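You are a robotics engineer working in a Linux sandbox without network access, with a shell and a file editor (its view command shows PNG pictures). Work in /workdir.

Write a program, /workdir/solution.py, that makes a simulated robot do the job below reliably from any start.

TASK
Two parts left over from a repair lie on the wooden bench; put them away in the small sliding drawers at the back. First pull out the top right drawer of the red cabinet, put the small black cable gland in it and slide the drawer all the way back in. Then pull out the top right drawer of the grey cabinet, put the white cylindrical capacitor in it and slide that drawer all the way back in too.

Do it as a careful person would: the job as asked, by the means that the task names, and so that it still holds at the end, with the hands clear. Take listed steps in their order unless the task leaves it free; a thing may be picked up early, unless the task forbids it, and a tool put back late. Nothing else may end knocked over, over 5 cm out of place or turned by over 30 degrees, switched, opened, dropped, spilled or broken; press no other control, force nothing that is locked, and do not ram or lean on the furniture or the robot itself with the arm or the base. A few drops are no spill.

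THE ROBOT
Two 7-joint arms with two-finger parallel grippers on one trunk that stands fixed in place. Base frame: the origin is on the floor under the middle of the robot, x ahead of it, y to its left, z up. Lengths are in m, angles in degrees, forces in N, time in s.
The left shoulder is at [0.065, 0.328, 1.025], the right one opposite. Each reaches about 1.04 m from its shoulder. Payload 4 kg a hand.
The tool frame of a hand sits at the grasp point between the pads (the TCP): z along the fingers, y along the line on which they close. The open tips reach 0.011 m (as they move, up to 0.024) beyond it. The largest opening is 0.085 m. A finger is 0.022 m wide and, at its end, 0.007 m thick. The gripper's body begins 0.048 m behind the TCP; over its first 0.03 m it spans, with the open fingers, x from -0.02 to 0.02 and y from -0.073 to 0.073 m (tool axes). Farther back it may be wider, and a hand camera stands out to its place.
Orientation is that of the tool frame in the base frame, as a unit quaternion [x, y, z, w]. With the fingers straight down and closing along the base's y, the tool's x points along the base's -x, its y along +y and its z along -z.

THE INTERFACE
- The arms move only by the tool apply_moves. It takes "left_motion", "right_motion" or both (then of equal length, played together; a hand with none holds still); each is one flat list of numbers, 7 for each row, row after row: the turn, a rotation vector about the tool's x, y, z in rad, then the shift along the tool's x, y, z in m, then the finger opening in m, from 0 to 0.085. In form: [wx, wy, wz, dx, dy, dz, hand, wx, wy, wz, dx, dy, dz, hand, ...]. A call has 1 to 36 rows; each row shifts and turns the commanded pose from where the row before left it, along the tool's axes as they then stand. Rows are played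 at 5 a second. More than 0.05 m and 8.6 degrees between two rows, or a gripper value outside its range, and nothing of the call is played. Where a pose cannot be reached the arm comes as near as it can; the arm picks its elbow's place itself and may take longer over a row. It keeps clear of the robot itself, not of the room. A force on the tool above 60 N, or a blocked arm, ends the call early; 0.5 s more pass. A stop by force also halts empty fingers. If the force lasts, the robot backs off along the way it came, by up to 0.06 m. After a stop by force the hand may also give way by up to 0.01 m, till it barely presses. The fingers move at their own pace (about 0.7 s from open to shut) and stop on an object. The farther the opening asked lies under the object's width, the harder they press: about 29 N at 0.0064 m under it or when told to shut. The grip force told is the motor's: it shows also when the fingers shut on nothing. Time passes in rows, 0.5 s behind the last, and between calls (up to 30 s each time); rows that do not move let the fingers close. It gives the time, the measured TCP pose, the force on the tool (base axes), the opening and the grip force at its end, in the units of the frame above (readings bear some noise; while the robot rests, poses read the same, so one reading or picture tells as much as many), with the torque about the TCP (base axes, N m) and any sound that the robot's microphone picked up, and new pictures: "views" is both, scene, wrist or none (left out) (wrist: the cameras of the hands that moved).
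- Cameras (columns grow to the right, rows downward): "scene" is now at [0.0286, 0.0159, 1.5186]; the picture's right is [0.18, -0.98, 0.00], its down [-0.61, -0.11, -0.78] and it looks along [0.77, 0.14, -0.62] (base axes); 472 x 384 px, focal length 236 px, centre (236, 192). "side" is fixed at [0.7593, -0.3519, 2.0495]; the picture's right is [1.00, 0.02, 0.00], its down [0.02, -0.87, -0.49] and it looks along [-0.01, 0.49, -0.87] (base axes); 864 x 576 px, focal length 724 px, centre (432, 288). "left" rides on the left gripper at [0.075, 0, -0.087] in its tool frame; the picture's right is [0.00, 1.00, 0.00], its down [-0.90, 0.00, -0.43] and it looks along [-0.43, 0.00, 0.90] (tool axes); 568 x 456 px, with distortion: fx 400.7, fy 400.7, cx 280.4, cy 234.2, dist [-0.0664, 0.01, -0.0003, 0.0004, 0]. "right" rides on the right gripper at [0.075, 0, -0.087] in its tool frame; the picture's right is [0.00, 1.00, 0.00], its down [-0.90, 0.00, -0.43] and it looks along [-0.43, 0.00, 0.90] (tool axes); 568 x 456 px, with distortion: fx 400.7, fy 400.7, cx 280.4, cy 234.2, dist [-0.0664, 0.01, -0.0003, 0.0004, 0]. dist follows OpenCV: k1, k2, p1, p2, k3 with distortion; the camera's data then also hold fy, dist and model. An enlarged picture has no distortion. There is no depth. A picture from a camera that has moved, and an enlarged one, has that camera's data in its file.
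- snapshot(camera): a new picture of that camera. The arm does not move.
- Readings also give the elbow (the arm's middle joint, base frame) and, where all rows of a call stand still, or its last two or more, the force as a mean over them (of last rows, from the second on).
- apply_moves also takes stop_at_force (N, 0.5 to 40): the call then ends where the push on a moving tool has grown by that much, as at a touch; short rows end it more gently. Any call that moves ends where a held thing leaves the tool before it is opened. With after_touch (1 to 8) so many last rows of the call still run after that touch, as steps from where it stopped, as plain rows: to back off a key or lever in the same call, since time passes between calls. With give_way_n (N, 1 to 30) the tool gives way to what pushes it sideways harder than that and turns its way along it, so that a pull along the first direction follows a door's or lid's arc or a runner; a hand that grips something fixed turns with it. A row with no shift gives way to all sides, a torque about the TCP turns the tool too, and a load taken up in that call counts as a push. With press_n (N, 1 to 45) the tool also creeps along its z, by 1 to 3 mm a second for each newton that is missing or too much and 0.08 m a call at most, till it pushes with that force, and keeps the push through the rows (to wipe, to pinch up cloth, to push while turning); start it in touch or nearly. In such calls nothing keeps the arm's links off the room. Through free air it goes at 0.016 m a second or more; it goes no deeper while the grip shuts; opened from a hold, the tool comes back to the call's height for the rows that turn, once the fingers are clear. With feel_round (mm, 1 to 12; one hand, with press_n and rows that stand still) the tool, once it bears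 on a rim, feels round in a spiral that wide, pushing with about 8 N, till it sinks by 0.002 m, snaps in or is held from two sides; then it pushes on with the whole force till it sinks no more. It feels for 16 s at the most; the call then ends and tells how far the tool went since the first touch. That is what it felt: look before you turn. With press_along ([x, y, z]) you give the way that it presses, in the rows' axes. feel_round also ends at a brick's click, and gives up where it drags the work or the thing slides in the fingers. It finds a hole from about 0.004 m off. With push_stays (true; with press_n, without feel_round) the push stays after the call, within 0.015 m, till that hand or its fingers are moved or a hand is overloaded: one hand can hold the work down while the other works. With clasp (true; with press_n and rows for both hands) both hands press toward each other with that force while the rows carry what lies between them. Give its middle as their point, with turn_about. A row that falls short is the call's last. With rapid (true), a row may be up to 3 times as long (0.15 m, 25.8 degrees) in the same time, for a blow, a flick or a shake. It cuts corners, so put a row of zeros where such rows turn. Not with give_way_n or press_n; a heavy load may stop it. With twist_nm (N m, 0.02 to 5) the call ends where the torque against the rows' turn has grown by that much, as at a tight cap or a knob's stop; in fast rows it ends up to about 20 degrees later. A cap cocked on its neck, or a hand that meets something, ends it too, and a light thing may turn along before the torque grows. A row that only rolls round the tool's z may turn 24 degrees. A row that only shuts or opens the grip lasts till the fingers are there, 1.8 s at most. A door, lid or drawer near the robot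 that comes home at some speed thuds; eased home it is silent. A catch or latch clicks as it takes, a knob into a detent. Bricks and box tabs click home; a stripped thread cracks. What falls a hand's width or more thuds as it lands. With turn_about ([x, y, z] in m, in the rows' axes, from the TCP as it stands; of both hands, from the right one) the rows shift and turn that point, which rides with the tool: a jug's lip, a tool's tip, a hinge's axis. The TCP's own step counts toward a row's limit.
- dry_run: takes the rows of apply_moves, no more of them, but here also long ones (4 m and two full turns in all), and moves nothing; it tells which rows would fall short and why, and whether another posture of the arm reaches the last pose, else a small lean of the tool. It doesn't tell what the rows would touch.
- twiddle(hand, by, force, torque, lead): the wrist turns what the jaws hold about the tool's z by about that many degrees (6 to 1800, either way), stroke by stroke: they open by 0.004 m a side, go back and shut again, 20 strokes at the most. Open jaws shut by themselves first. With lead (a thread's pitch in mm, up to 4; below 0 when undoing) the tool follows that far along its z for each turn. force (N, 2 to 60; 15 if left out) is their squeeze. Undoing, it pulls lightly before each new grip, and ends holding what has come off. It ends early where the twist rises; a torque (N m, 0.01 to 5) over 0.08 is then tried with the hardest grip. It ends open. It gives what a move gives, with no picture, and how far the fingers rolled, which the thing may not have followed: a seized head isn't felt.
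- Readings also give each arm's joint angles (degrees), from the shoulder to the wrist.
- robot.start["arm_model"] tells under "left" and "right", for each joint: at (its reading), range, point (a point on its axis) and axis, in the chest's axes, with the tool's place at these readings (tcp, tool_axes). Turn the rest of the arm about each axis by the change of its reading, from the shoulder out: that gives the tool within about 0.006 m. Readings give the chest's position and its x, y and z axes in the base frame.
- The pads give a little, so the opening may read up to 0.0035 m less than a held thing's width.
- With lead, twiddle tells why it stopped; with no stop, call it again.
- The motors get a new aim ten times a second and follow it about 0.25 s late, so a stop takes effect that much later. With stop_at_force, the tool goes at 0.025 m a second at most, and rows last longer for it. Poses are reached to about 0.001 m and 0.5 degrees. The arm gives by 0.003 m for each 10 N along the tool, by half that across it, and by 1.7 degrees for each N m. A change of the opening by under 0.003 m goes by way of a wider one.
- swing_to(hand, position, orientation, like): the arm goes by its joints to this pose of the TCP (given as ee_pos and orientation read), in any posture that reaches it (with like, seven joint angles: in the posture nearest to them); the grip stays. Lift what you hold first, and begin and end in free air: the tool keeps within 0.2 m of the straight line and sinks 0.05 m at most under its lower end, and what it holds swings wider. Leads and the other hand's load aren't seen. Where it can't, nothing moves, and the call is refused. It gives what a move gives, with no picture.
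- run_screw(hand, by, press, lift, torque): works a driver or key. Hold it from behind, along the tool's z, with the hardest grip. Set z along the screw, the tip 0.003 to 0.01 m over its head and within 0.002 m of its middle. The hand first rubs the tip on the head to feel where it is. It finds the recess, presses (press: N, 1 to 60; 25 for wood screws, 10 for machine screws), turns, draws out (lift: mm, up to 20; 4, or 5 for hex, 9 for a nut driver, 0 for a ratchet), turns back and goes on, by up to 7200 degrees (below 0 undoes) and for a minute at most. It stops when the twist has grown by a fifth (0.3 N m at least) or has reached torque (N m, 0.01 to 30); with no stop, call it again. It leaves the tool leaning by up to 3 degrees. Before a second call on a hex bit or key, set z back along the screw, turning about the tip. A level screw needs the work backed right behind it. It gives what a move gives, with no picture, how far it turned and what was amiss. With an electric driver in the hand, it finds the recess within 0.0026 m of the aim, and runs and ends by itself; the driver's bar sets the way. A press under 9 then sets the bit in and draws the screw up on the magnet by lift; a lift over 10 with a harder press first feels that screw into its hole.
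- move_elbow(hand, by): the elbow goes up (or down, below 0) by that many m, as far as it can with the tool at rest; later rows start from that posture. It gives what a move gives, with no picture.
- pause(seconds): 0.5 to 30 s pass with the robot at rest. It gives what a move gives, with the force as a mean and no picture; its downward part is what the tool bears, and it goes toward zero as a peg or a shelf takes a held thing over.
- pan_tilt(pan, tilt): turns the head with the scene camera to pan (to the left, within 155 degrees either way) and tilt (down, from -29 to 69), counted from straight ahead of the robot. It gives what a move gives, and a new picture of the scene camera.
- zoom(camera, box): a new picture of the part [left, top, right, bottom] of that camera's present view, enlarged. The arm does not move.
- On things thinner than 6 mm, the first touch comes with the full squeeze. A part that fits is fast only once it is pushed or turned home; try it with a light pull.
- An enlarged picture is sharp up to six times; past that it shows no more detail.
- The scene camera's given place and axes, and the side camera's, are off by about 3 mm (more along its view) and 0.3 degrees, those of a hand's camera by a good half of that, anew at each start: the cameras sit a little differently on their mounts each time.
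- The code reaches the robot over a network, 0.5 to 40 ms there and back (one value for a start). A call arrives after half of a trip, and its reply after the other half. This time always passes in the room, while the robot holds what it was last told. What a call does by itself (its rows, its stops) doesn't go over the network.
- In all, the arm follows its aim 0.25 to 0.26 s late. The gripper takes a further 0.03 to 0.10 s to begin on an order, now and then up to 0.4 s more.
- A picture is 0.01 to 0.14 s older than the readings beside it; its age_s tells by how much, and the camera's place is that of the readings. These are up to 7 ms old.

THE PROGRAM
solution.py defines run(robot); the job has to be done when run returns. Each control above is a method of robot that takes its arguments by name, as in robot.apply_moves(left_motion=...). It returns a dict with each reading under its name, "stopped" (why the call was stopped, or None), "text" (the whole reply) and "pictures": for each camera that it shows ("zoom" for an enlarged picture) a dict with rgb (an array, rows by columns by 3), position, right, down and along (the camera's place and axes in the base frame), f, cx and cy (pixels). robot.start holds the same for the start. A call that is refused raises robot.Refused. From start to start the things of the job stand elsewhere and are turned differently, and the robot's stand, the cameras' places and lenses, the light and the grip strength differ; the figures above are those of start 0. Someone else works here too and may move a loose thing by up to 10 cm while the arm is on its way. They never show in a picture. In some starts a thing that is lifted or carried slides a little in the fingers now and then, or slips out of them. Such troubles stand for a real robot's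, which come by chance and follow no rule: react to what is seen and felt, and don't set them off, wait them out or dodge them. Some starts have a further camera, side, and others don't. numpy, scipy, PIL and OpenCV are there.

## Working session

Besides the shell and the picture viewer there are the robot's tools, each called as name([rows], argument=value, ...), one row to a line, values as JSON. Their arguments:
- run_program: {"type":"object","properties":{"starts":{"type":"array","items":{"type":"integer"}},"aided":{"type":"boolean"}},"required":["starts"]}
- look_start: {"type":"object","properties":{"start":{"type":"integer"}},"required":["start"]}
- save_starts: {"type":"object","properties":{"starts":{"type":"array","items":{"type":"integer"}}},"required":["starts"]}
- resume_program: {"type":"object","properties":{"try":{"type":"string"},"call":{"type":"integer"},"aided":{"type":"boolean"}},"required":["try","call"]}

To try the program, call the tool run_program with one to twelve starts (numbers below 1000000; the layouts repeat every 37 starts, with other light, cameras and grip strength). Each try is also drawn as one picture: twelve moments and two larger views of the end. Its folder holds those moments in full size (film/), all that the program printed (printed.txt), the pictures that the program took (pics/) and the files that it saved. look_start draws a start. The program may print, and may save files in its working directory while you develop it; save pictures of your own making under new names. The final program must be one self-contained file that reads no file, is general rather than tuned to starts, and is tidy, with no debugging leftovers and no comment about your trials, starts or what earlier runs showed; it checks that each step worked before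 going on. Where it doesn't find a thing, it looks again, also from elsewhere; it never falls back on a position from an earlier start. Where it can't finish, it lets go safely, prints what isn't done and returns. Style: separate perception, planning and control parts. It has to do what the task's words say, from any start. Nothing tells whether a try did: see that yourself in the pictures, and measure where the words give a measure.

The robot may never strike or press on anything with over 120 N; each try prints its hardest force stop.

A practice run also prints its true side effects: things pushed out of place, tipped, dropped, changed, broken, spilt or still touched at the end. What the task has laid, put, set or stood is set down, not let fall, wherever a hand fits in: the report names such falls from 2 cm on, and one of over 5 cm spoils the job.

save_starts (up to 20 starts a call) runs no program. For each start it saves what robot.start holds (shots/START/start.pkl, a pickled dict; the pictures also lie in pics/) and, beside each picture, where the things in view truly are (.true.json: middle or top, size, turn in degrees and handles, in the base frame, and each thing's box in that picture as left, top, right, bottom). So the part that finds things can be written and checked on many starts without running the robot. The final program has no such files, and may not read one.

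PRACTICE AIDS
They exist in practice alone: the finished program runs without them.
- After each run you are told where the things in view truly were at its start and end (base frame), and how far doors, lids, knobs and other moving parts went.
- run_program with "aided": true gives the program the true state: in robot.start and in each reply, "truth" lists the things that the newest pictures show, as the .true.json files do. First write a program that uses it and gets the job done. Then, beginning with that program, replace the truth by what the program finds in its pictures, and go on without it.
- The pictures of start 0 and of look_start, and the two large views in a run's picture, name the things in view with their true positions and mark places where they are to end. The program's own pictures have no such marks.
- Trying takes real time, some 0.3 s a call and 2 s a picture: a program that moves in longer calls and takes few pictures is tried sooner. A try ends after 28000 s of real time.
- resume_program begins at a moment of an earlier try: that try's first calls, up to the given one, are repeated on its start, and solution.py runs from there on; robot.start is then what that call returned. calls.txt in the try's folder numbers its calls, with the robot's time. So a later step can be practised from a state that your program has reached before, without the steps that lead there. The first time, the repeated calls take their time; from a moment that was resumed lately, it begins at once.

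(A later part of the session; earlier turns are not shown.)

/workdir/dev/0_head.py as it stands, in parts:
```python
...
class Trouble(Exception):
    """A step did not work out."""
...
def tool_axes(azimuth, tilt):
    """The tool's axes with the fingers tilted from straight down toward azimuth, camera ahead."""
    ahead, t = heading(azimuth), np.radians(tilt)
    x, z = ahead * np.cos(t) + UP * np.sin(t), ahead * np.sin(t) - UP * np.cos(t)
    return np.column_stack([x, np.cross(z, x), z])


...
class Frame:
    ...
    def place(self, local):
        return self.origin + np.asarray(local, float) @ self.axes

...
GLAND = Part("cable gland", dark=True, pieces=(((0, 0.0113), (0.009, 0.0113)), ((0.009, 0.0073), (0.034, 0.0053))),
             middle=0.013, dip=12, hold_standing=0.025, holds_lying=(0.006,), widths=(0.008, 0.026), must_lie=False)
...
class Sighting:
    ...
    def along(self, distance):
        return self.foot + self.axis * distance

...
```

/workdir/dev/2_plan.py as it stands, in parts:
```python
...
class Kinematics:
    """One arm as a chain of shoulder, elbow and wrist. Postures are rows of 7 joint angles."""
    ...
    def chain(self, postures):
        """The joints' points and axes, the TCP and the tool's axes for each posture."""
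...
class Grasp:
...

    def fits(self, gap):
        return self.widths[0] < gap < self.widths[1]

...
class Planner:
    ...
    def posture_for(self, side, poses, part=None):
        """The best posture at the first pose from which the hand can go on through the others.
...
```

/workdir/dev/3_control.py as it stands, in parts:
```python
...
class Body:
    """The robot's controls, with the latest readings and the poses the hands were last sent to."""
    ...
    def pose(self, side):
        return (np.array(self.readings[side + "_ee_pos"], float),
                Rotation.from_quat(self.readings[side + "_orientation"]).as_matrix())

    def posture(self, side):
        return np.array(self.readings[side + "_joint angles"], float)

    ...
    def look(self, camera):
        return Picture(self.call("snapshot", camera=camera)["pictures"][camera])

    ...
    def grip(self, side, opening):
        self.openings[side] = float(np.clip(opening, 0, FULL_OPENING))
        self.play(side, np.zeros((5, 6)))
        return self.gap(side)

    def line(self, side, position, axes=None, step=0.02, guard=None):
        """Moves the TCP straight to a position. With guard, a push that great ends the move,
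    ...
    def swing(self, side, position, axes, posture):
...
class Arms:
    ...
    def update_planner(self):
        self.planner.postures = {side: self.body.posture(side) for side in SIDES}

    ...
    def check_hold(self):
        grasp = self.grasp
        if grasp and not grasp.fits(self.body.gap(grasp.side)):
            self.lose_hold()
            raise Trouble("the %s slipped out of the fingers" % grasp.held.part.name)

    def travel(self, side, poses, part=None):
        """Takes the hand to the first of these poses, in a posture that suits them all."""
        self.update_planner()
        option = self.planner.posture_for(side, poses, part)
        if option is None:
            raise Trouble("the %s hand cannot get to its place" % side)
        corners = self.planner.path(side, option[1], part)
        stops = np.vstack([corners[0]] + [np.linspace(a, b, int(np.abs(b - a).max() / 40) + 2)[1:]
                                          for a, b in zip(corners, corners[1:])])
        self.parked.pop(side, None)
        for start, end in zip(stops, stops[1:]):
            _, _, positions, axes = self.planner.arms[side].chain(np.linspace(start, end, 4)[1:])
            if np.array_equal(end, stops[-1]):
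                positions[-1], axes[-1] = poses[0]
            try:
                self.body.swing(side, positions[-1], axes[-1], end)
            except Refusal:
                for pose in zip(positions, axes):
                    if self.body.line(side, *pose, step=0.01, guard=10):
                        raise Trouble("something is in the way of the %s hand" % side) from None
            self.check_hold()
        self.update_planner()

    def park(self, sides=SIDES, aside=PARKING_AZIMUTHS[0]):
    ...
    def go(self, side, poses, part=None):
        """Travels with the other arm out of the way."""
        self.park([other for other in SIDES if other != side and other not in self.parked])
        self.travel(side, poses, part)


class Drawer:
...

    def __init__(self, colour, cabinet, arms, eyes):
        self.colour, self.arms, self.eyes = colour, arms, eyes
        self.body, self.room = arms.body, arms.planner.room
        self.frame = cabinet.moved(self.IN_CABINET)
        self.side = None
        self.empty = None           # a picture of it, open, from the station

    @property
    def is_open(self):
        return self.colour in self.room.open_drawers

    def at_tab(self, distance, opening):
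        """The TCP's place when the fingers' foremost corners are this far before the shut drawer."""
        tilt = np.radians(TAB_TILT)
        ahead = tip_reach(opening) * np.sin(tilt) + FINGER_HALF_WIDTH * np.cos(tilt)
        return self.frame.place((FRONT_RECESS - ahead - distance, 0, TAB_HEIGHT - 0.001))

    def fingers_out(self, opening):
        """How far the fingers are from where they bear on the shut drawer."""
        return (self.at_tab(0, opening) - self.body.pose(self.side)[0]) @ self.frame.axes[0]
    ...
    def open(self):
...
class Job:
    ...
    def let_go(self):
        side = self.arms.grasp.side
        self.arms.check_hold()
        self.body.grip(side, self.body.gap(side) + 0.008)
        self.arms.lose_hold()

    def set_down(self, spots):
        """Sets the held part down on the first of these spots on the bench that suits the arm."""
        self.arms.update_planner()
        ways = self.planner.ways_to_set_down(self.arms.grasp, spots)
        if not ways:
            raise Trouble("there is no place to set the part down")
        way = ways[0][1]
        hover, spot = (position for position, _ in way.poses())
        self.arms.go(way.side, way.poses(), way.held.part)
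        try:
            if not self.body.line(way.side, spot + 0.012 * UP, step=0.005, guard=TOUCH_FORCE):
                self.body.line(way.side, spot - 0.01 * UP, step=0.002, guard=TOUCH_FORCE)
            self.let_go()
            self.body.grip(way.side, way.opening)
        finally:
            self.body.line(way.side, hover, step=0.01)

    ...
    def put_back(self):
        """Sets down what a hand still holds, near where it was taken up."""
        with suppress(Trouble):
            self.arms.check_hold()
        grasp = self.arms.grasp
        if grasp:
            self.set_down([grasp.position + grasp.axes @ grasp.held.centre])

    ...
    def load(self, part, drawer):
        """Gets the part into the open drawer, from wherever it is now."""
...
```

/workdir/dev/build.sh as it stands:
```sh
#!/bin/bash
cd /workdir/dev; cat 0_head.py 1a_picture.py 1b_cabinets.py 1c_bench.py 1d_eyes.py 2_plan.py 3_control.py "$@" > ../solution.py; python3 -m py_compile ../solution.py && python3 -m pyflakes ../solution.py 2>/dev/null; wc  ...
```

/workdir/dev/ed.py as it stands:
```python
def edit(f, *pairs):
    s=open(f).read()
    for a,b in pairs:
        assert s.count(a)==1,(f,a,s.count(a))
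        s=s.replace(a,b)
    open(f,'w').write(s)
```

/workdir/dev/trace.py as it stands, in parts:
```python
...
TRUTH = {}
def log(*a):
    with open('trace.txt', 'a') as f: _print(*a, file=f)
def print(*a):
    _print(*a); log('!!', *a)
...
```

run_program(starts=[3,4,17,1,5,6,7,9], aided=true)

```text
start 3: the program ran to its end; ended at 460 s after 229 calls; force stops 0; side effects: none; picture: runs/011_start3/film.png
truly, at the start (base frame, m): third top right small parts cabinet drawer middle [0.985, -0.205, 1.098], slid to 0.0 (shut 0.0, open 0.125); cable gland middle [0.511, 0.14, 0.867], turned 45.0 degrees; third top right small parts cabinet drawer inside top [0.987, -0.205, 1.081], turned -90.0 degrees; second top right small parts cabinet drawer middle [0.985, 0.225, 1.098], slid to 0.0 (shut 0.0, open 0.125); capacitor middle [0.691, -0.108, 0.881], turned -136.0 degrees; returned pump middle [0.54, -0.354, 0.99], turned -70.0 degrees; returned pump middle [0.508, -0.497, 0.99], turned -105.0 degrees; safety goggles middle [0.75, -0.4, 0.887], turned -80.0 degrees; wire brush middle [0.52, 0.65, 0.87], turned -5.0 degrees; ear defenders middle [0.78, 0.357, 0.891], turned -90.0 degrees
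truly, at the end (base frame, m): third top right small parts cabinet drawer middle [0.985, -0.205, 1.098], slid to -0.0 (shut 0.0, open 0.125); cable gland middle [0.984, -0.207, 1.098], turned -35.0 degrees; third top right small parts cabinet drawer inside top [0.987, -0.205, 1.081], turned -90.0 degrees; second top right small parts cabinet drawer middle [0.985, 0.225, 1.098], slid to -0.0 (shut 0.0, open 0.125); capacitor middle [0.969, 0.221, 1.096], turned -88.0 degrees; second top right small parts cabinet drawer inside top [0.987, 0.225, 1.081], turned -90.0 degrees
truly, parts that move: third top right small parts cabinet drawer slides from 0 (shut) to 125 (open) mm: 0 at the start, 0 to 124.8 on the way, -0 at the end; second top right small parts cabinet drawer slides from 0 (shut) to 125 (open) mm: 0 at the start, 0 to 124.8 on the way, -0 at the end; fourth top second small parts cabinet drawer slides from 0 (shut) to 125 (open) mm: 0 at the start, 0 to 0 on the way, 0 at the end; fourth top left small parts cabinet drawer slides from 0 (shut) to 125 (open) mm: 0 at the start, 0 to 0 on the way, 0 at the end; fourth top third small parts cabinet drawer slides from 0 (shut) to 125 (open) mm: 0 at the start, 0 to 0 on the way, 0 at the end; fourth second second small parts cabinet drawer slides from 0 (shut) to 125 (open) mm: 0 at the start, 0 to 0 on the way, 0 at the end; fourth top right small parts cabinet drawer slides from 0 (shut) to 125 (open) mm: 0 at the start, 0 to 0 on the way, 0 at the end; fourth second left small parts cabinet drawer slides from 0 (shut) to 125 (open) mm: 0 at the start, 0 to 0 on the way, 0 at the end
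Trying again: the fingers missed the cable gland.
Trying again: the left arm was stopped: stopped (left hand): the held thing left the tool; the commanded pose is now the measured one.
Trying again: the capacitor had to be moved to a better place first.
Both parts are put away, and both drawers are shut.

start 4: the program ran to its end; ended at 366 s after 170 calls; force stops 0; side effects: none; picture: runs/011_start4/film.png
truly, at the start (base frame, m): third top right small parts cabinet drawer middle [0.551, -0.842, 1.098], slid to 0.0 (shut 0.0, open 0.125); cable gland middle [0.494, -0.248, 0.867], turned 106.0 degrees; third top right small parts cabinet drawer inside top [0.552, -0.843, 1.081], turned -135.0 degrees; second top right small parts cabinet drawer middle [0.855, -0.538, 1.098], slid to 0.0 (shut 0.0, open 0.125); capacitor middle [0.247, -0.387, 0.881], turned 83.0 degrees; returned pump middle [0.131, -0.632, 0.99], turned -115.0 degrees
truly, at the end (base frame, m): third top right small parts cabinet drawer middle [0.551, -0.842, 1.098], slid to -0.0 (shut 0.0, open 0.125); cable gland middle [0.546, -0.834, 1.098], turned -163.0 degrees; second top right small parts cabinet drawer middle [0.855, -0.538, 1.098], slid to -0.0 (shut 0.0, open 0.125); capacitor middle [0.855, -0.522, 1.096], turned 44.0 degrees; returned pump middle [0.008, -0.71, 0.99], turned -150.0 degrees; oil can middle [0.057, -0.933, 0.943], turned -135.0 degrees; fourth top right small parts cabinet drawer middle [0.247, -1.146, 1.098], slid to 0.0 (shut 0.0, open 0.125); fourth top third small parts cabinet drawer middle [0.316, -1.077, 1.098], slid to 0.0 (shut 0.0, open 0.125); fourth second right small parts cabinet drawer middle [0.247, -1.146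, 1.025], slid to 0.0 (shut 0.0, open 0.125)
truly, parts that move: third top right small parts cabinet drawer slides from 0 (shut) to 125 (open) mm: 0 at the start, 0 to 124.8 on the way, -0 at the end; second top right small parts cabinet drawer slides from 0 (shut) to 125 (open) mm: 0 at the start, 0 to 124.8 on the way, -0 at the end; third top left small parts cabinet drawer slides from 0 (shut) to 125 (open) mm: 0 at the start, 0 to 0 on the way, 0 at the end; third top second small parts cabinet drawer slides from 0 (shut) to 125 (open) mm: 0 at the start, 0 to 0 on the way, 0 at the end; third top third small parts cabinet drawer slides from 0 (shut) to 125 (open) mm: 0 at the start, 0 to 0 on the way, 0 at the end; third second left small parts cabinet drawer slides from 0 (shut) to 125 (open) mm: 0 at the start, 0 to 0 on the way, 0 at the end; third second second small parts cabinet drawer slides from 0 (shut) to 125 (open) mm: 0 at the start, 0 to 0 on the way, 0 at the end; second second right small parts cabinet drawer slides from 0 (shut) to 125 (open) mm: 0 at the start, 0 to 0 on the way, 0 at the end
refused swing_to
Trying again: the right hand did not get there: it fell short.
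Both parts are put away, and both drawers are shut.

start 17: the program ran to its end; ended at 297 s after 142 calls; force stops 0; side effects: none; picture: runs/011_start17/film.png
truly, at the start (base frame, m): third top right small parts cabinet drawer middle [0.835, -0.155, 1.098], slid to 0.0 (shut 0.0, open 0.125); cable gland middle [0.556, 0.179, 0.867], turned -13.0 degrees; third top right small parts cabinet drawer inside top [0.837, -0.155, 1.081], turned -90.0 degrees; second top right small parts cabinet drawer middle [0.835, 0.275, 1.098], slid to 0.0 (shut 0.0, open 0.125); capacitor middle [0.368, -0.065, 0.881], turned 68.0 degrees; returned pump middle [0.391, -0.304, 0.991], turned -69.0 degrees; returned pump middle [0.358, -0.447, 0.99], turned -105.0 degrees; safety goggles middle [0.6, -0.35, 0.887], turned -80.0 degrees; ear defenders middle [0.63, 0.511, 0.891], turned -90.0 degrees; oil can middle [0.55, -0.57, 0.943], turned -90.0 degrees; wire brush middle [0.37, 0.7, 0.87], turned -5.0 degrees
truly, at the end (base frame, m): third top right small parts cabinet drawer middle [0.835, -0.155, 1.098], slid to -0.0 (shut 0.0, open 0.125); cable gland middle [0.819, -0.157, 1.098], turned -32.0 degrees; second top right small parts cabinet drawer middle [0.835, 0.275, 1.098], slid to -0.0 (shut 0.0, open 0.125); capacitor middle [0.827, 0.271, 1.096], turned -89.0 degrees; second top right small parts cabinet drawer inside top [0.837, 0.275, 1.081], turned -90.0 degrees
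truly, parts that move: third top right small parts cabinet drawer slides from 0 (shut) to 125 (open) mm: 0 at the start, 0 to 124.8 on the way, -0 at the end; second top right small parts cabinet drawer slides from 0 (shut) to 125 (open) mm: 0 at the start, 0 to 124.8 on the way, -0 at the end; fourth top third small parts cabinet drawer slides from 0 (shut) to 125 (open) mm: 0 at the start, 0 to 0 on the way, 0 at the end; fourth top second small parts cabinet drawer slides from 0 (shut) to 125 (open) mm: 0 at the start, 0 to 0 on the way, 0 at the end; fourth top right small parts cabinet drawer slides from 0 (shut) to 125 (open) mm: 0 at the start, 0 to 0 on the way, 0 at the end; fourth top left small parts cabinet drawer slides from 0 (shut) to 125 (open) mm: 0 at the start, 0 to 0 on the way, 0 at the end; fourth second third small parts cabinet drawer slides from 0 (shut) to 125 (open) mm: 0 at the start, 0 to 0 on the way, 0 at the end; fourth second second small parts cabinet drawer slides from 0 (shut) to 125 (open) mm: 0 at the start, 0 to 0 on the way, 0 at the end
Both parts are put away, and both drawers are shut.

start 1: the program ran to its end; ended at 307 s after 147 calls; force stops 0; side effects: none; picture: runs/011_start1/film.png
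truly, at the start (base frame, m): third top right small parts cabinet drawer middle [0.785, -0.205, 1.098], slid to 0.0 (shut 0.0, open 0.125); cable gland middle [0.495, 0.015, 0.867], turned -95.0 degrees; second top right small parts cabinet drawer middle [0.785, 0.225, 1.098], slid to 0.0 (shut 0.0, open 0.125); capacitor middle [0.217, -0.088, 0.881], turned 173.0 degrees; second top right small parts cabinet drawer inside top [0.787, 0.225, 1.081], turned -90.0 degrees; returned pump middle [0.343, -0.353, 0.99], turned -78.0 degrees; returned pump middle [0.308, -0.497, 0.99], turned -105.0 degrees; ear defenders middle [0.55, 0.4, 0.891], turned -90.0 degrees; safety goggles middle [0.55, -0.4, 0.887], turned -80.0 degrees; wire brush middle [0.32, 0.65, 0.87], turned -5.0 degrees; oil can middle [0.5, -0.62, 0.943], turned -90.0 degrees; second top third small parts cabinet drawer middle [0.785, 0.322, 1.098], slid to 0.0 (shut 0.0, open 0.125); fourth top left small parts cabinet drawer middle [0.785, -0.344, 1.098], slid to 0.0 (shut 0.0, open 0.125); second top second small parts cabinet drawer middle [0.785, 0.419, 1.098], slid to 0.0 (shut 0.0, open 0.125); second second third small parts cabinet drawer middle [0.785, 0.322, 1.025], slid to 0.0 (shut 0.0, open 0.125); fourth second left small parts cabinet drawer middle [0.785, -0.344, 1.025], slid to 0.0 (shut 0.0, open 0.125)
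truly, at the end (base frame, m): third top right small parts cabinet drawer middle [0.785, -0.205, 1.098], slid to -0.0 (shut 0.0, open 0.125); cable gland middle [0.779, -0.205, 1.098], turned -83.0 degrees; third top right small parts cabinet drawer inside top [0.787, -0.205, 1.081], turned -90.0 degrees; second top right small parts cabinet drawer middle [0.785, 0.225, 1.098], slid to -0.0 (shut 0.0, open 0.125); capacitor middle [0.777, 0.225, 1.096], turned 90.0 degrees; second top right small parts cabinet drawer inside top [0.787, 0.225, 1.081], turned -90.0 degrees
truly, parts that move: third top right small parts cabinet drawer slides from 0 (shut) to 125 (open) mm: 0 at the start, 0 to 124.8 on the way, -0 at the end; second top right small parts cabinet drawer slides from 0 (shut) to 125 (open) mm: 0 at the start, 0 to 124.8 on the way, -0 at the end; second top third small parts cabinet drawer slides from 0 (shut) to 125 (open) mm: 0 at the start, 0 to 0 on the way, 0 at the end; fourth top left small parts cabinet drawer slides from 0 (shut) to 125 (open) mm: 0 at the start, 0 to 0 on the way, 0 at the end; second top second small parts cabinet drawer slides from 0 (shut) to 125 (open) mm: 0 at the start, 0 to 0 on the way, 0 at the end; second second third small parts cabinet drawer slides from 0 (shut) to 125 (open) mm: 0 at the start, 0 to 0 on the way, 0 at the end; fourth second left small parts cabinet drawer slides from 0 (shut) to 125 (open) mm: 0 at the start, 0 to 0 on the way, 0 at the end; fourth top second small parts cabinet drawer slides from 0 (shut) to 125 (open) mm: 0 at the start, 0 to 0 on the way, 0 at the end
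Both parts are put away, and both drawers are shut.

start 5: the program ran to its end; ended at 292 s after 141 calls; force stops 0; side effects: none; picture: runs/011_start5/film.png
truly, at the start (base frame, m): third top right small parts cabinet drawer middle [0.885, -0.105, 1.098], slid to 0.0 (shut 0.0, open 0.125); cable gland middle [0.527, 0.153, 0.867], turned -74.0 degrees; third top right small parts cabinet drawer inside top [0.887, -0.105, 1.081], turned -90.0 degrees; second top right small parts cabinet drawer middle [0.885, 0.325, 1.098], slid to 0.0 (shut 0.0, open 0.125); capacitor middle [0.381, -0.002, 0.881], turned 55.0 degrees; second top right small parts cabinet drawer inside top [0.887, 0.325, 1.081], turned -90.0 degrees; returned pump middle [0.408, -0.397, 0.99], turned -105.0 degrees; returned pump middle [0.44, -0.254, 0.99], turned -70.0 degrees; ear defenders middle [0.586, 0.5, 0.891], turned -90.0 degrees; safety goggles middle [0.65, -0.3, 0.887], turned -80.0 degrees; oil can middle [0.6, -0.52, 0.943], turned -90.0 degrees
truly, at the end (base frame, m): third top right small parts cabinet drawer middle [0.885, -0.105, 1.098], slid to -0.0 (shut 0.0, open 0.125); cable gland middle [0.888, -0.106, 1.098], turned -89.0 degrees; second top right small parts cabinet drawer middle [0.885, 0.325, 1.098], slid to -0.0 (shut 0.0, open 0.125); capacitor middle [0.868, 0.325, 1.096], turned 90.0 degrees; second top right small parts cabinet drawer inside top [0.887, 0.325, 1.081], turned -90.0 degrees
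truly, parts that move: third top right small parts cabinet drawer slides from 0 (shut) to 125 (open) mm: 0 at the start, 0 to 124.6 on the way, -0 at the end; second top right small parts cabinet drawer slides from 0 (shut) to 125 (open) mm: 0 at the start, 0 to 124.8 on the way, -0 at the end; fourth top third small parts cabinet drawer slides from 0 (shut) to 125 (open) mm: 0 at the start, 0 to 0 on the way, 0 at the end; fourth top second small parts cabinet drawer slides from 0 (shut) to 125 (open) mm: 0 at the start, 0 to 0 on the way, 0 at the end; fourth top right small parts cabinet drawer slides from 0 (shut) to 125 (open) mm: 0 at the start, 0 to 0 on the way, 0 at the end; fourth second third small parts cabinet drawer slides from 0 (shut) to 125 (open) mm: 0 at the start, 0 to 0 on the way, 0 at the end; fourth top left small parts cabinet drawer slides from 0 (shut) to 125 (open) mm: 0 at the start, 0 to 0 on the way, 0 at the end; fourth second second small parts cabinet drawer slides from 0 (shut) to 125 (open) mm: 0 at the start, 0 to 0 on the way, 0 at the end
Both parts are put away, and both drawers are shut.

start 6: the program ran to its end; ended at 295 s after 142 calls; force stops 0; side effects: none; picture: runs/011_start6/film.png
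truly, at the start (base frame, m): third top right small parts cabinet drawer middle [0.586, -0.877, 1.098], slid to 0.0 (shut 0.0, open 0.125); cable gland middle [0.511, -0.364, 0.867], turned 1.0 degrees; second top right small parts cabinet drawer middle [0.891, -0.573, 1.098], slid to 0.0 (shut 0.0, open 0.125); capacitor middle [0.298, -0.546, 0.881], turned -108.0 degrees; returned pump middle [0.167, -0.667, 0.99], turned -115.0 degrees
truly, at the end (base frame, m): third top right small parts cabinet drawer middle [0.586, -0.877, 1.098], slid to -0.0 (shut 0.0, open 0.125); cable gland middle [0.59, -0.88, 1.098], turned -82.0 degrees; second top right small parts cabinet drawer middle [0.891, -0.573, 1.098], slid to -0.0 (shut 0.0, open 0.125); capacitor middle [0.881, -0.563, 1.096], turned 45.0 degrees; returned pump middle [0.043, -0.746, 0.99], turned -150.0 degrees; oil can middle [0.092, -0.969, 0.943], turned -135.0 degrees
truly, parts that move: third top right small parts cabinet drawer slides from 0 (shut) to 125 (open) mm: 0 at the start, 0 to 124.8 on the way, -0 at the end; second top right small parts cabinet drawer slides from 0 (shut) to 125 (open) mm: 0 at the start, 0 to 124.8 on the way, -0 at the end; third top third small parts cabinet drawer slides from 0 (shut) to 125 (open) mm: 0 at the start, 0 to 0 on the way, 0 at the end; third top second small parts cabinet drawer slides from 0 (shut) to 125 (open) mm: 0 at the start, 0 to 0 on the way, 0 at the end; third top left small parts cabinet drawer slides from 0 (shut) to 125 (open) mm: 0 at the start, 0 to 0 on the way, 0 at the end; third second third small parts cabinet drawer slides from 0 (shut) to 125 (open) mm: 0 at the start, 0 to 0 on the way, 0 at the end; third second second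 small parts cabinet drawer slides from 0 (shut) to 125 (open) mm: 0 at the start, 0 to 0 on the way, 0 at the end; third second right small parts cabinet drawer slides from 0 (shut) to 125 (open) mm: 0 at the start, 0 to 0 on the way, 0 at the end
Both parts are put away, and both drawers are shut.

start 7: the program ran to its end; ended at 304 s after 142 calls; force stops 0; side effects: none; picture: runs/011_start7/film.png
truly, at the start (base frame, m): third top right small parts cabinet drawer middle [0.835, -0.255, 1.098], slid to 0.0 (shut 0.0, open 0.125); cable gland middle [0.455, -0.013, 0.867], turned 129.0 degrees; second top right small parts cabinet drawer middle [0.835, 0.175, 1.098], slid to 0.0 (shut 0.0, open 0.125); capacitor middle [0.501, -0.088, 0.881], turned -154.0 degrees; second top right small parts cabinet drawer inside top [0.837, 0.175, 1.081], turned -90.0 degrees; returned pump middle [0.39, -0.404, 0.99], turned -70.0 degrees; returned pump middle [0.358, -0.547, 0.99], turned -105.0 degrees; ear defenders middle [0.63, 0.389, 0.891], turned -90.0 degrees; safety goggles middle [0.6, -0.45, 0.887], turned -80.0 degrees; wire brush middle [0.37, 0.6, 0.87], turned -5.0 degrees
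truly, at the end (base frame, m): third top right small parts cabinet drawer middle [0.835, -0.255, 1.098], slid to -0.0 (shut 0.0, open 0.125); cable gland middle [0.827, -0.255, 1.098], turned 172.0 degrees; third top right small parts cabinet drawer inside top [0.837, -0.255, 1.081], turned -90.0 degrees; second top right small parts cabinet drawer middle [0.835, 0.175, 1.098], slid to -0.0 (shut 0.0, open 0.125); capacitor middle [0.828, 0.173, 1.096], turned 91.0 degrees; second top right small parts cabinet drawer inside top [0.837, 0.175, 1.081], turned -90.0 degrees
truly, parts that move: third top right small parts cabinet drawer slides from 0 (shut) to 125 (open) mm: 0 at the start, 0 to 124.8 on the way, -0 at the end; second top right small parts cabinet drawer slides from 0 (shut) to 125 (open) mm: 0 at the start, 0 to 124.8 on the way, -0 at the end; fourth top second small parts cabinet drawer slides from 0 (shut) to 125 (open) mm: 0 at the start, 0 to 0 on the way, 0 at the end; fourth top left small parts cabinet drawer slides from 0 (shut) to 125 (open) mm: 0 at the start, 0 to 0 on the way, 0 at the end; fourth top right small parts cabinet drawer slides from 0 (shut) to 125 (open) mm: 0 at the start, 0 to 0 on the way, 0 at the end; fourth top third small parts cabinet drawer slides from 0 (shut) to 125 (open) mm: 0 at the start, 0 to 0 on the way, 0 at the end; fourth second right small parts cabinet drawer slides from 0 (shut) to 125 (open) mm: 0 at the start, 0 to 0 on the way, 0 at the end; third top third small parts cabinet drawer slides from 0 (shut) to 125 (open) mm: 0 at the start, 0 to 0 on the way, 0 at the end
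Both parts are put away, and both drawers are shut.

start 9: the program ran to its end; ended at 296 s after 144 calls; force stops 0; side effects: none; picture: runs/011_start9/film.png
truly, at the start (base frame, m): third top right small parts cabinet drawer middle [0.835, -0.255, 1.098], slid to 0.0 (shut 0.0, open 0.125); cable gland middle [0.404, 0.115, 0.867], turned -19.0 degrees; third top right small parts cabinet drawer inside top [0.837, -0.255, 1.081], turned -90.0 degrees; second top right small parts cabinet drawer middle [0.835, 0.175, 1.098], slid to 0.0 (shut 0.0, open 0.125); capacitor middle [0.306, -0.108, 0.881], turned -64.0 degrees; second top right small parts cabinet drawer inside top [0.837, 0.175, 1.081], turned -90.0 degrees; returned pump middle [0.39, -0.404, 0.99], turned -70.0 degrees; returned pump middle [0.358, -0.547, 0.99], turned -105.0 degrees; ear defenders middle [0.552, 0.35, 0.891], turned -90.0 degrees; safety goggles middle [0.6, -0.45, 0.887], turned -80.0 degrees; wire brush middle [0.37, 0.6, 0.87], turned -5.0 degrees
truly, at the end (base frame, m): third top right small parts cabinet drawer middle [0.835, -0.255, 1.098], slid to -0.0 (shut 0.0, open 0.125); cable gland middle [0.825, -0.256, 1.098], turned -18.0 degrees; third top right small parts cabinet drawer inside top [0.837, -0.255, 1.081], turned -90.0 degrees; second top right small parts cabinet drawer middle [0.835, 0.175, 1.098], slid to -0.0 (shut 0.0, open 0.125); capacitor middle [0.823, 0.173, 1.096], turned -91.0 degrees; second top right small parts cabinet drawer inside top [0.837, 0.175, 1.081], turned -90.0 degrees
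truly, parts that move: third top right small parts cabinet drawer slides from 0 (shut) to 125 (open) mm: 0 at the start, 0 to 124.8 on the way, -0 at the end; second top right small parts cabinet drawer slides from 0 (shut) to 125 (open) mm: 0 at the start, 0 to 124.8 on the way, -0 at the end; second top left small parts cabinet drawer slides from 0 (shut) to 125 (open) mm: 0 at the start, 0 to 0 on the way, 0 at the end; second top second small parts cabinet drawer slides from 0 (shut) to 125 (open) mm: 0 at the start, 0 to 0 on the way, 0 at the end; fourth top left small parts cabinet drawer slides from 0 (shut) to 125 (open) mm: 0 at the start, 0 to 0 on the way, 0 at the end; fourth top second small parts cabinet drawer slides from 0 (shut) to 125 (open) mm: 0 at the start, 0 to 0 on the way, 0 at the end; fourth top third small parts cabinet drawer slides from 0 (shut) to 125 (open) mm: 0 at the start, 0 to 0 on the way, 0 at the end; fourth top right small parts cabinet drawer slides from 0 (shut) to 125 (open) mm: 0 at the start, 0 to 0 on the way, 0 at the end
Both parts are put away, and both drawers are shut.
```

```bash
cd /workdir; cp -r runs/011_* data/; cat > dev/tr.sh <<'E'
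#!/bin/bash
# tr.sh run : compact trace
grep -vE 'zoom<find_parts|> find c|^[0-9]+ [0-9]+s grip<(open|shut|withdraw|shows|pinch|feel|hover)|line<(feel_for_tab|pull|withdraw|shut)|look<|frame_shade|turn_head' /workdir/runs/$1/trace.txt | sed -E 's/ F \[[^]]*\]//; s/ +/ /g; s/\[ /[/g; s/ like d[0-4] ?$//; s/swing<travel/sw/; s/([0-9]\.[0-9]{3})[0-9]/\1/g; s/ tilt [0-9]+ yaw -?[0-9.]+//g' | cut -c1-${2:-190}
E
dev/tr.sh 011_start3 | sed -n '20,200p' | awk '/choose_grasp/{c++} c>=3' | head -80; echo; dev/tr.sh 011_start4 400 | grep -B12 -A22 REFUSED
```

```text
 > choose_grasp Grasp left az -30 tilt 25 [0.691 -0.109 0.905]
137 274s sw l [0.788 0.098 1.217] gap 0.078 q [12 34 -23 50 34 54 -28]
138 276s sw l [0.691 -0.110 0.980] gap 0.078 q [31 52 -14 45 16 60 -12]
 > find_from_hand capacitor mid [0.690 -0.106 0.880] standing match 0.93 TRUE [0.691, -0.108, 0.881]
141 280s grip<pick l [0.691 -0.109 0.980] gap 0.064 q [31 51 -14 45 16 60 -12] 
142 281s line<pick l [0.687 -0.104 0.971] gap 0.064 q [30 51 -14 48 16 58 -13] 
143 284s line<pick l [0.687 -0.104 0.911] gap 0.064 q [30 53 -13 54 17 49 -14] 
144 286s grip<pick l [0.687 -0.104 0.911] gap 0.030 q [30 53 -13 54 17 49 -14] 
145 288s line<pick l [0.687 -0.105 0.986] gap 0.030 q [31 50 -13 46 15 60 -12] 
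146 290s sw l [0.749 -0.02 1.119] gap 0.030 q [26 37 -14 57 32 46 -33]
147 292s sw l [0.754 0.045 1.258] gap 0.000 q [21 25 -15 68 49 34 -55] like d1 STOP stopped (left hand): the held thing left the tool; the commanded pose is now the measured one ['heard: thu
!! Trying again: the left arm was stopped: stopped (left hand): the held thing left the tool; the commanded pose is now the measured one.
148 295s sw l [0.728 0.224 1.204 ] gap 0.000 q [-7 17 -29 88 57 28 -57]
 > new_area_in_drawer 0.0000
151 299s sw l [0.625 0.661 1.220] gap 0.078 q [-38 15 -19 82 38 36 -38]
152 301s sw l [0.308 0.906 1.240] gap 0.078 q [-66 12 -6 77 18 45 -18]
153 304s sw l [-0.044 0.920 1.274] gap 0.078 q [-96 10 6 71 -2 55 1] like d5 
 > find_parts capacitor mid [0.808 -0.010 0.873] standing match 0.93 TRUE [0.805, -0.009, 0.881]
 > choose_grasp Grasp right az 30 tilt 35 [0.803 -0.013 0.905]
162 320s sw r [0.375 -0.904 1.245] gap 0.078 q [-44 17 25 69 -10 50 7]
163 323s sw r [0.709 -0.612 1.208] gap 0.077 q [-15 23 14 66 -8 45 6]
164 325s sw r [0.794 -0.153 1.171] gap 0.077 q [12 30 0 62 -6 40 4]
165 327s sw r [0.803 -0.013 0.979] gap 0.077 q [21 50 -1 51 -6 44 12]
 > find_from_hand capacitor mid [0.804 -0.009 0.880] standing match 0.93 TRUE [0.805, -0.009, 0.881]
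168 331s grip<pick r [0.803 -0.013 0.979] gap 0.063 q [21 50 -1 51 -6 44 12] 
169 332s line<pick r [0.800 -0.012 0.971] gap 0.064 q [21 50 -1 53 -6 42 12] 
170 335s line<pick r [0.799 -0.012 0.911] gap 0.063 q [20 53 -2 59 -6 34 13] 
171 337s grip<pick r [0.799 -0.011 0.911] gap 0.029 q [20 53 -2 59 -6 34 13] 
172 339s line<pick r [0.8 -0.011 0.986] gap 0.029 q [21 50 -1 51 -6 44 11] 
173 342s sw r [0.576 0.119 0.987] gap 0.029 q [23 36 -20 80 -5 33 28]
174 345s line<set_down r [0.577 0.118 0.923] gap 0.029 q [22 40 -20 86 -4 24 29] 
175 347s line<set_down r [0.577 0.118 0.911] gap 0.029 q [22 41 -20 86 -4 22 30] TOUCH 
176 349s grip<let_go r [0.577 0.118 0.911] gap 0.038 q [22 41 -20 86 -4 22 30] 
177 351s grip<set_down r [0.577 0.118 0.911] gap 0.064 q [22 41 -20 86 -4 22 30] 
178 353s line<set_down r [0.576 0.117 0.987] gap 0.064 q [22 36 -20 81 -4 33 27] 
!! Trying again: the capacitor had to be moved to a better place first.
179 356s sw r [0.713 -0.511 1.158] gap 0.064 q [-15 21 3 74 -6 41 20]
180 359s sw r [0.235 -0.916 1.353] gap 0.064 q [-50 7 29 68 -9 50 13]
181 361s sw r [-0.044 -0.920 1.274] gap 0.064 q [-68 11 42 72 -14 56 10]
182 364s sw l [0.308 0.905 1.236] gap 0.078 q [-63 12 -2 76 16 46 -17] like d5 
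183 366s sw l [0.625 0.661 1.216 ] gap 0.078 q [-37 15 -19 82 38 37 -38]
184 368s sw l [0.728 0.224 1.203] gap 0.078 q [-7 18 -30 88 56 28 -56]
 > new_area_in_drawer 0.0001
187 373s sw l [0.625 0.660 1.217] gap 0.078 q [-38 15 -20 82 37 37 -37]
188 375s sw l [0.309 0.905 1.239] gap 0.078 q [-66 12 -6 76 18 45 -18]
189 377s sw l [-0.044 0.920 1.274] gap 0.078 q [-97 10 4 70 -2 55 1]
 > find_parts capacitor mid [0.581 0.123 0.873] standing match 0.95 TRUE [0.58, 0.124, 0.881]
 > choose_grasp Grasp left az -30 tilt 5 [0.580 0.123 0.904]
198 392s sw l [0.377 0.840 1.228] gap 0.078 q [-60 14 -5 69 5 60 0]
199 394s sw l [0.634 0.503 1.189] gap 0.078 q [-22 18 -12 66 11 65 -1]
200 397s sw l [0.580 0.123 0.980] gap 0.078 q [10 35 -20 72 12 70 0]
 > find_from_hand capacitor mid [0.581 0.124 0.880] standing match 0.95 TRUE [0.58, 0.124, 0.881]
203 401s grip<pick l [0.580 0.124 0.980] gap 0.064 q [10 35 -20 72 12 70 0] 
204 402s line<pick l [0.580 0.125 0.971] gap 0.064 q [10 35 -20 73 12 68 0] 
205 405s line<pick l [0.580 0.125 0.911] gap 0.064 q [10 39 -19 79 14 59 -1] 
206 407s grip<pick l [0.580 0.125 0.911] gap 0.029 q [10 39 -19 79 14 59 -1] 
207 410s line<pick l [0.581 0.126 0.986] gap 0.029 q [10 35 -20 72 12 71 0] 
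208 413s sw l [0.745 0.029 1.247 ] gap 0.029 q [12 30 -17 51 2 50 -10]
209 415s sw l [0.812 0.223 1.228] gap 0.029 q [11 35 -1 41 10 60 -13]
210 419s line<put_in l [0.838 0.224 1.154] gap 0.029 q [11 37 0 50 10 48 -14] 
211 422s line<put_in l [0.837 0.223 1.137 ] gap 0.029 q [11 37 0 54 11 45 -15] TOUCH 
212 423s line<put_in l [0.837 0.224 1.138] gap 0.029 q [11 37 0 53 10 46 -15] 
213 425s grip<let_go l [0.837 0.224 1.138] gap 0.037 q [11 37 0 53 10 45 -15] 
214 429s line<put_in l [0.812 0.223 1.227] gap 0.037 q [11 34 0 42 10 60 -13] 
215 431s line<go_to_station l [0.728 0.222 1.203 ] gap 0.037 q [25 15 13 89 28 20 -35] 
 > new_area_in_drawer 0.0013
218 434s line<go_to_station l [0.729 0.222 1.202] gap 0.078 q [25 15 13 89 28 20 -35] 
226 453s line<go_to_station l [0.729 0.223 1.201] gap 0.078 q [21 15 9 89 31 20 -38] 
227 456s sw l [0.626 0.660 1.220] gap 0.078 q [-10 14 18 83 17 32 -23]
228 458s sw l [0.311 0.905 1.242] gap 0.078 q [-38 12 31 77 1 44 -6]
229 460s sw l [-0.043 0.920 1.274] gap 0.078 q [-68 11 42 72 -15 56 10]
!! Both parts are put away, and both drawers are shut.

 > check_cabinet Frame [0.597 -0.686 0.852] yaw -44.98
40 84s line<go_to_station r [0.368 -0.660 1.202] gap 0.078 q [-150 30 -133 119 71 40 -60] 
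 > choose_grasp Grasp right az -30 tilt 25 [0.498 -0.253 0.897]
43 90s sw r [0.528 -0.499 1.186] gap 0.078 q [-136 10 -130 110 47 30 -59] like d6 
44 93s sw r [0.497 -0.252 0.972 ] gap 0.078 q [-124 -18 -135 111 8 38 -49] like d7 
 > find_from_hand cable gland mid [0.493 -0.248 0.869] standing match 0.75 TRUE [0.494, -0.248, 0.867]
47 99s grip<pick r [0.498 -0.253 0.972] gap 0.056 q [-125 -18 -135 111 8 38 -49] 
48 100s line<pick r [0.491 -0.247 0.955] gap 0.056 q [-123 -19 -135 113 7 35 -50] 
49 103s line<pick r [0.490 -0.246 0.894] gap 0.056 q [-128 -26 -139 119 3 24 -49] 
50 106s grip<pick r [0.490 -0.246 0.894] gap 0.013 q [-128 -26 -139 119 3 24 -49] 
51 108s line<pick r [0.491 -0.247 0.970] gap 0.013 q [-122 -18 -134 112 8 38 -51] 
52 110s sw r [0.533 -0.45 1.192] gap 0.013 q [-115 0 -106 92 16 52 -32] like d7 
53 ['swing', 'travel', 'go', 'put_in', 'load'] REFUSED swing_to was refused: it found no way there; nothing moved {'hand': 'right', 'position': [0.4379489193116, -0.728281276958648, 1.228899943980592], 'like': [-93.004866252984, 16.87694591054538, -64.8046407810622, 72.9594589520397, 23.74620785074647, 65.2942795986787, -14.3779777635648], 'orientation': [0.881959595437475, -0.36487202391024, 0.27
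54 115s line<travel r [0.512 -0.541 1.227] gap 0.013 q [-119 -2 -94 86 4 54 -15] 
55 120s line<travel r [0.480 -0.637 1.239] gap 0.013 q [-154 -10 -102 80 -19 61 10] 
56 124s line<travel r [0.437 -0.727 1.227] gap 0.013 q [-175 -27 -87 74 -48 77 35] 
57 126s line<put_in r [0.44 -0.730 1.214 ] gap 0.013 q [-175 -29 -86 76 -50 76 37] 
58 127s line<put_in r [0.436 -0.727 1.228] gap 0.013 q [-175 -28 -85 73 -50 78 36] 
!! Trying again: the right hand did not get there: it fell short.
59 129s sw r [0.578 -0.652 1.303] gap 0.013 q [-163 -27 -88 68 -55 67 56]
60 131s sw r [0.594 -0.457 1.114] gap 0.013 q [-151 -29 -98 88 -57 71 84]
61 133s sw r [0.492 -0.251 0.970] gap 0.013 q [-138 -32 -105 108 -58 75 113]
62 136s line<set_down r [0.492 -0.251 0.908] gap 0.013 q [-142 -38 -110 114 -66 70 122] 
63 139s line<set_down r [0.492 -0.251 0.894] gap 0.013 q [-143 -39 -112 115 -68 70 124] TOUCH 
64 141s grip<let_go r [0.492 -0.251 0.894] gap 0.022 q [-143 -39 -112 115 -68 70 124] 
65 143s grip<set_down r [0.492 -0.251 0.894] gap 0.056 q [-143 -39 -112 115 -68 70 124] 
66 145s line<set_down r [0.492 -0.251 0.970] gap 0.056 q [-137 -32 -105 108 -59 75 113] 
67 148s sw r [0.613 -0.376 1.112] gap 0.056 q [-142 -15 -110 111 -79 42 118] like d5 
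68 150s sw r [0.553 -0.562 1.223] gap 0.056 q [-152 7 -125 115 -100 4 124]
69 153s sw r [0.37 -0.661 1.203] gap 0.056 q [-155 28 -134 119 -112 -36 121] like d5 
 > new_area_in_drawer 0.0000
72 157s sw r [0.190 -0.855 1.255] gap 0.078 q [-149 31 -112 94 -116 -55 133]
73 158s sw r [-0.044 -0.920 1.274] gap 0.078 q [-148 30 -89 69 -126 -69 149]
 > find_parts cable gland mid [0.497 -0.253 0.870] standing match 0.49 TRUE [0.495, -0.248, 0.867]; capacitor mid [0.249 -0.391 0.880] standing match 0.89 TRUE [0.247, -0.387, 0.881]
 > choose_grasp Grasp right az -45 tilt 35 [0.494 -0.249 0.897]
```

```bash
cd /workdir; grep -h new_area runs/011_*/trace.txt | awk '{printf "%s ", $3}'; echo; dev/tr.sh 011_start4 | sed -n '/^73 /,/new_area/p' | cut -c1-120; sed -n '50,56p' runs/011_start4/calls.txt | cut -c1-200
cat > dev/e3.py <<'E'


def run(robot):
    np.set_printoptions(precision=3, suppress=True)
    body = Body(robot)
    q0 = body.posture('right'); p0 = body.pose('right'); print('at', q0)
    import pickle
    model = robot.start.get('arm_model') or pickle.load(open('/workdir/shots/4/start.pkl', 'rb'))['arm_model']
    arm = Kinematics(model['right'], np.array(robot.start['chest position']), robot.start['chest axes'])
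    goal = np.array([-93.0, 16.88, -64.8, 72.96, 23.75, 65.29, -14.38])
    for share in (1, 0.9, 0.75, 0.5, 0.25):
        q = q0 + share * (goal - q0); _, _, p, a = arm.chain(q[None])
        try:
            body.swing('right', p[0], a[0], q); print(share, 'ok', body.posture('right'), q)
            try:
                body.swing('right', *p0, q0); print('  back', body.posture('right'))
            except Trouble as e: print('  back', e); break
        except Trouble as e: print(share, e)
E
dev/build.sh e3.py
```

```text
0.00079 0.00166 0.00064 0.00204 0.00001 0.00069 0.00000 0.00001 0.00183 0.00000 0.00059 0.00171 0.00067 0.00180 0.00092 0.00262 0.00085 0.00195 0.00072 0.00180 
73 158s sw r [-0.044 -0.920 1.274] gap 0.078 q [-148 30 -89 69 -126 -69 149]
 > find_parts cable gland mid [0.497 -0.253 0.870] standing match 0.49 TRUE [0.495, -0.248, 0.867]; capacitor mid [0.249
 > choose_grasp Grasp right az -45 tilt 35 [0.494 -0.249 0.897]
79 175s sw r [0.449 -0.641 1.265] gap 0.078 q [-128 6 -112 90 -134 -58 115] like d9 
80 178s sw r [0.493 -0.249 0.972] gap 0.078 q [-124 -20 -147 111 -148 -44 87]
 > find_from_hand cable gland mid [0.493 -0.247 0.869] standing match 0.79 TRUE [0.495, -0.248, 0.867]
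83 183s grip<pick r [0.493 -0.249 0.972] gap 0.055 q [-124 -20 -147 111 -148 -44 87] 
84 184s line<pick r [0.489 -0.244 0.955] gap 0.055 q [-123 -22 -146 113 -147 -41 85] 
85 187s line<pick r [0.489 -0.243 0.894] gap 0.055 q [-123 -30 -144 117 -146 -31 79] 
86 189s grip<pick r [0.489 -0.243 0.894] gap 0.013 q [-123 -30 -144 117 -146 -31 79] 
87 192s line<pick r [0.490 -0.243 0.970] gap 0.013 q [-124 -20 -147 111 -147 -44 86] 
88 194s sw r [0.525 -0.430 1.230] gap 0.013 q [-120 4 -127 92 -142 -58 120] like d10 
89 197s sw r [0.437 -0.729 1.227] gap 0.013 q [-98 30 -93 73 -131 -75 150]
90 201s line<put_in r [0.455 -0.746 1.147] gap 0.013 q [-97 34 -87 84 -126 -64 144] 
91 204s line<put_in r [0.455 -0.745 1.125] gap 0.013 q [-97 34 -86 87 -124 -61 141] TOUCH 
92 205s line<put_in r [0.455 -0.746 1.130] gap 0.013 q [-97 34 -86 86 -125 -62 142] 
93 207s grip<let_go r [0.455 -0.746 1.130] gap 0.021 q [-97 34 -86 86 -125 -62 142] 
94 210s line<put_in r [0.437 -0.727 1.229] gap 0.021 q [-98 30 -93 73 -131 -76 150] 
95 212s line<go_to_station r [0.369 -0.66 1.203] gap 0.021 q [-152 29 -133 118 -110 -38 120] 
 > new_area_in_drawer 0.0009
50 105.5 s apply_moves
51 107.8 s apply_moves
52 110.2 s swing_to
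53 114.9 s apply_moves
54 119.5 s apply_moves
55 124.3 s apply_moves
56 125.6 s apply_moves
1535 ../solution.py
```

resume_program(try="011_start4", call=52, aided=true)

```text
start 4: the program ran to its end; ended at 120 s after 8 calls; force stops 0; side effects: gland is still touched; picture: runs/012_start4/film.png
truly, at the start (base frame, m): third top right small parts cabinet drawer middle [0.551, -0.842, 1.098], slid to 0.0 (shut 0.0, open 0.125); cable gland middle [0.494, -0.248, 0.867], turned 106.0 degrees; third top right small parts cabinet drawer inside top [0.552, -0.843, 1.081], turned -135.0 degrees; second top right small parts cabinet drawer middle [0.855, -0.538, 1.098], slid to 0.0 (shut 0.0, open 0.125); capacitor middle [0.247, -0.387, 0.881], turned 83.0 degrees; returned pump middle [0.131, -0.632, 0.99], turned -115.0 degrees
truly, at the end (base frame, m): third top right small parts cabinet drawer middle [0.463, -0.753, 1.098], slid to 0.1248 (shut 0.0, open 0.125); cable gland middle [0.543, -0.454, 1.166], turned 102.0 degrees; third top right small parts cabinet drawer inside top [0.464, -0.755, 1.081], turned -135.0 degrees; second top right small parts cabinet drawer middle [0.855, -0.538, 1.098], slid to 0.0 (shut 0.0, open 0.125); capacitor middle [0.247, -0.387, 0.881], turned 83.0 degrees; second top right small parts cabinet drawer inside top [0.856, -0.539, 1.081], turned -135.0 degrees; third top left small parts cabinet drawer middle [0.757, -0.636, 1.098], slid to 0.0 (shut 0.0, open 0.125); third top second small parts cabinet drawer middle [0.688, -0.705, 1.098], slid to 0.0 (shut 0.0, open 0.125); third second left small parts cabinet drawer middle [0.757, -0.636, 1.025], slid to 0.0 (shut 0.0, open 0.125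); third second second small parts cabinet drawer middle [0.688, -0.705, 1.025], slid to 0.0 (shut 0.0, open 0.125); third top third small parts cabinet drawer middle [0.62, -0.773, 1.098], slid to 0.0 (shut 0.0, open 0.125); second second right small parts cabinet drawer middle [0.855, -0.538, 1.025], slid to 0.0 (shut 0.0, open 0.125); third second third small parts cabinet drawer middle [0.62, -0.773, 1.025], slid to 0.0 (shut 0.0, open 0.125); third third left small parts cabinet drawer middle [0.757, -0.636, 0.952], slid to 0.0 (shut 0.0, open 0.125); third third second small parts cabinet drawer middle [0.688, -0.705, 0.952], slid to 0.0 (shut 0.0, open 0.125); second top third small parts cabinet drawer middle [0.924, -0.469, 1.098], slid to 0.0 (shut 0.0, open 0.125)
truly, parts that move: third top right small parts cabinet drawer slides from 0 (shut) to 125 (open) mm: 0 at the start, 0 to 124.8 on the way, 124.8 at the end; second top right small parts cabinet drawer slides from 0 (shut) to 125 (open) mm: 0 at the start, 0 to 0 on the way, 0 at the end; third top left small parts cabinet drawer slides from 0 (shut) to 125 (open) mm: 0 at the start, 0 to 0 on the way, 0 at the end; third top second small parts cabinet drawer slides from 0 (shut) to 125 (open) mm: 0 at the start, 0 to 0 on the way, 0 at the end; third top third small parts cabinet drawer slides from 0 (shut) to 125 (open) mm: 0 at the start, 0 to 0 on the way, 0 at the end; third second left small parts cabinet drawer slides from 0 (shut) to 125 (open) mm: 0 at the start, 0 to 0 on the way, 0 at the end; third second second small parts cabinet drawer slides from 0 (shut) to 125 (open) mm: 0 at the start, 0 to 0 on the way, 0 at the end; second second right small parts cabinet drawer slides from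 0 (shut) to 125 (open) mm: 0 at the start, 0 to 0 on the way, 0 at the end
at [-119.7   -0.3 -110.9   92.1   15.3   51.8  -31.7]
1 swing_to was refused: it found no way there; nothing moved
0.9 swing_to was refused: it found no way there; nothing moved
0.75 ok [-98.4  11.2 -72.8  77.9  18.7  61.  -16.6] [-99.675  12.585 -76.325  77.745  21.637  61.918 -18.71 ]
  back [-115.    -1.3 -105.3   91.8   13.8   51.9  -30.5]
0.5 ok [-105.8    8.4  -87.2   82.3   19.2   58.7  -22.6] [-106.35     8.29   -87.85    82.53    19.525   58.545  -23.04 ]
  back [-108.    -2.2  -97.4   91.8   12.1   51.6  -29.3]
0.25 ok [-109.9    5.1  -98.    87.2   19.8   55.8  -29.3] [-113.025    3.995  -99.375   87.315   17.413   55.172  -27.37 ]
  back [-114.    -0.6 -105.1   92.1   14.9   51.7  -31.7]
```

```bash
cd /workdir/dev; python3 - <<'E'
from ed import edit
edit('3_control.py',
('''    def travel(self, side, poses, part=None):''','''    def swing(self, side, start, end, pose=None):
        """Swings from one posture to another. A swing that is refused is made in halves."""
        pose = pose or [values[0] for values in self.planner.arms[side].chain(end[None])[2:]]
        try:
            self.body.swing(side, *pose, end)
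        except Refusal:
            if np.abs(end - start).max() > 8:
                self.swing(side, start, (start + end) / 2)
                self.swing(side, (start + end) / 2, end, pose)
            elif self.body.line(side, *pose, step=0.01, guard=10):
                raise Trouble("something is in the way of the %s hand" % side) from None
        finally:
            self.check_hold()

    def travel(self, side, poses, part=None):'''),
('''        for start, end in zip(stops, stops[1:]):
            _, _, positions, axes = self.planner.arms[side].chain(np.linspace(start, end, 4)[1:])
            if np.array_equal(end, stops[-1]):
                positions[-1], axes[-1] = poses[0]
            try:
                self.body.swing(side, positions[-1], axes[-1], end)
            except Refusal:
                for pose in zip(positions, axes):
                    if self.body.line(side, *pose, step=0.01, guard=10):
                        raise Trouble("something is in the way of the %s hand" % side) from None
            self.check_hold()
        self.update_planner()
''','''        for start, end in zip(stops[:-2], stops[1:]):
            self.swing(side, start, end)
        self.swing(side, stops[-2], stops[-1], poses[0])
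        self.update_planner()
'''),
('''            self.let_go()
            self.body.grip(way.side, way.opening)
''','''            self.let_go()
            self.room.parts[way.held.part] = way.part_in_room
            self.body.grip(way.side, way.opening)
'''),
('''            self.set_down([grasp.position + grasp.axes @ grasp.held.centre])''','''            self.set_down([grasp.part_in_room.centre])'''),
)
edit('2_plan.py',('''    def fits(self, gap):''','''    @property
    def part_in_room(self):
        return replace(self.held, foot=self.position + self.axes @ self.held.foot, axis=self.axes @ self.held.axis)

    def fits(self, gap):'''))
E
cat >> trace.py <<'E'
_lg = Job.let_go
def _let_go(self):
    g = self.arms.grasp
    if g and 'truth' in self.body.readings:
        self.body.look(g.side); t = TRUTH.get(g.held.part.name); p, a = self.body.pose(g.side)
        if t: log('  > held: true', 1000 * (np.array(t['centre']) - p) @ a, 'tilt', t.get('tilt'), 'planned', 1000 * g.held.along(g.held.part.length / 2), 'tilt %.0f' % np.degrees(np.arccos((a @ g.held.axis)[2])))
    _lg(self)
Job.let_go = _let_go
E
cat > drop.py <<'E'


# ---- development: lets each part fall once on its way
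_put_in = Job.put_in
DROPPED = set()
def _dropping(self, drawer):
    g = self.arms.grasp; part = g.held.part
    if part not in DROPPED:
        DROPPED.add(part)
        rnd = np.random.default_rng(int(1e4 * abs(g.position.sum())))
        for _ in range(30):
            spot = drawer.frame.place((rnd.uniform(-0.2, -0.03), rnd.uniform(-0.05, 0.25) * (1 if part is GLAND else -1), rnd.uniform(-0.15, -0.05)))
            poses = [(spot, tool_axes(drawer.frame.yaw + rnd.uniform(-70, 70), rnd.uniform(35, 75)))]
            self.arms.update_planner()
            if self.planner.posture_for(g.side, poses): break
        self.arms.go(g.side, poses)
        self.body.grip(g.side, 0.06); self.body.grip(g.side, 0)
        self.arms.check_hold()
    _put_in(self, drawer)
Job.put_in = _dropping
E
./build.sh trace.py drop.py
```

```text
1614 ../solution.py
```

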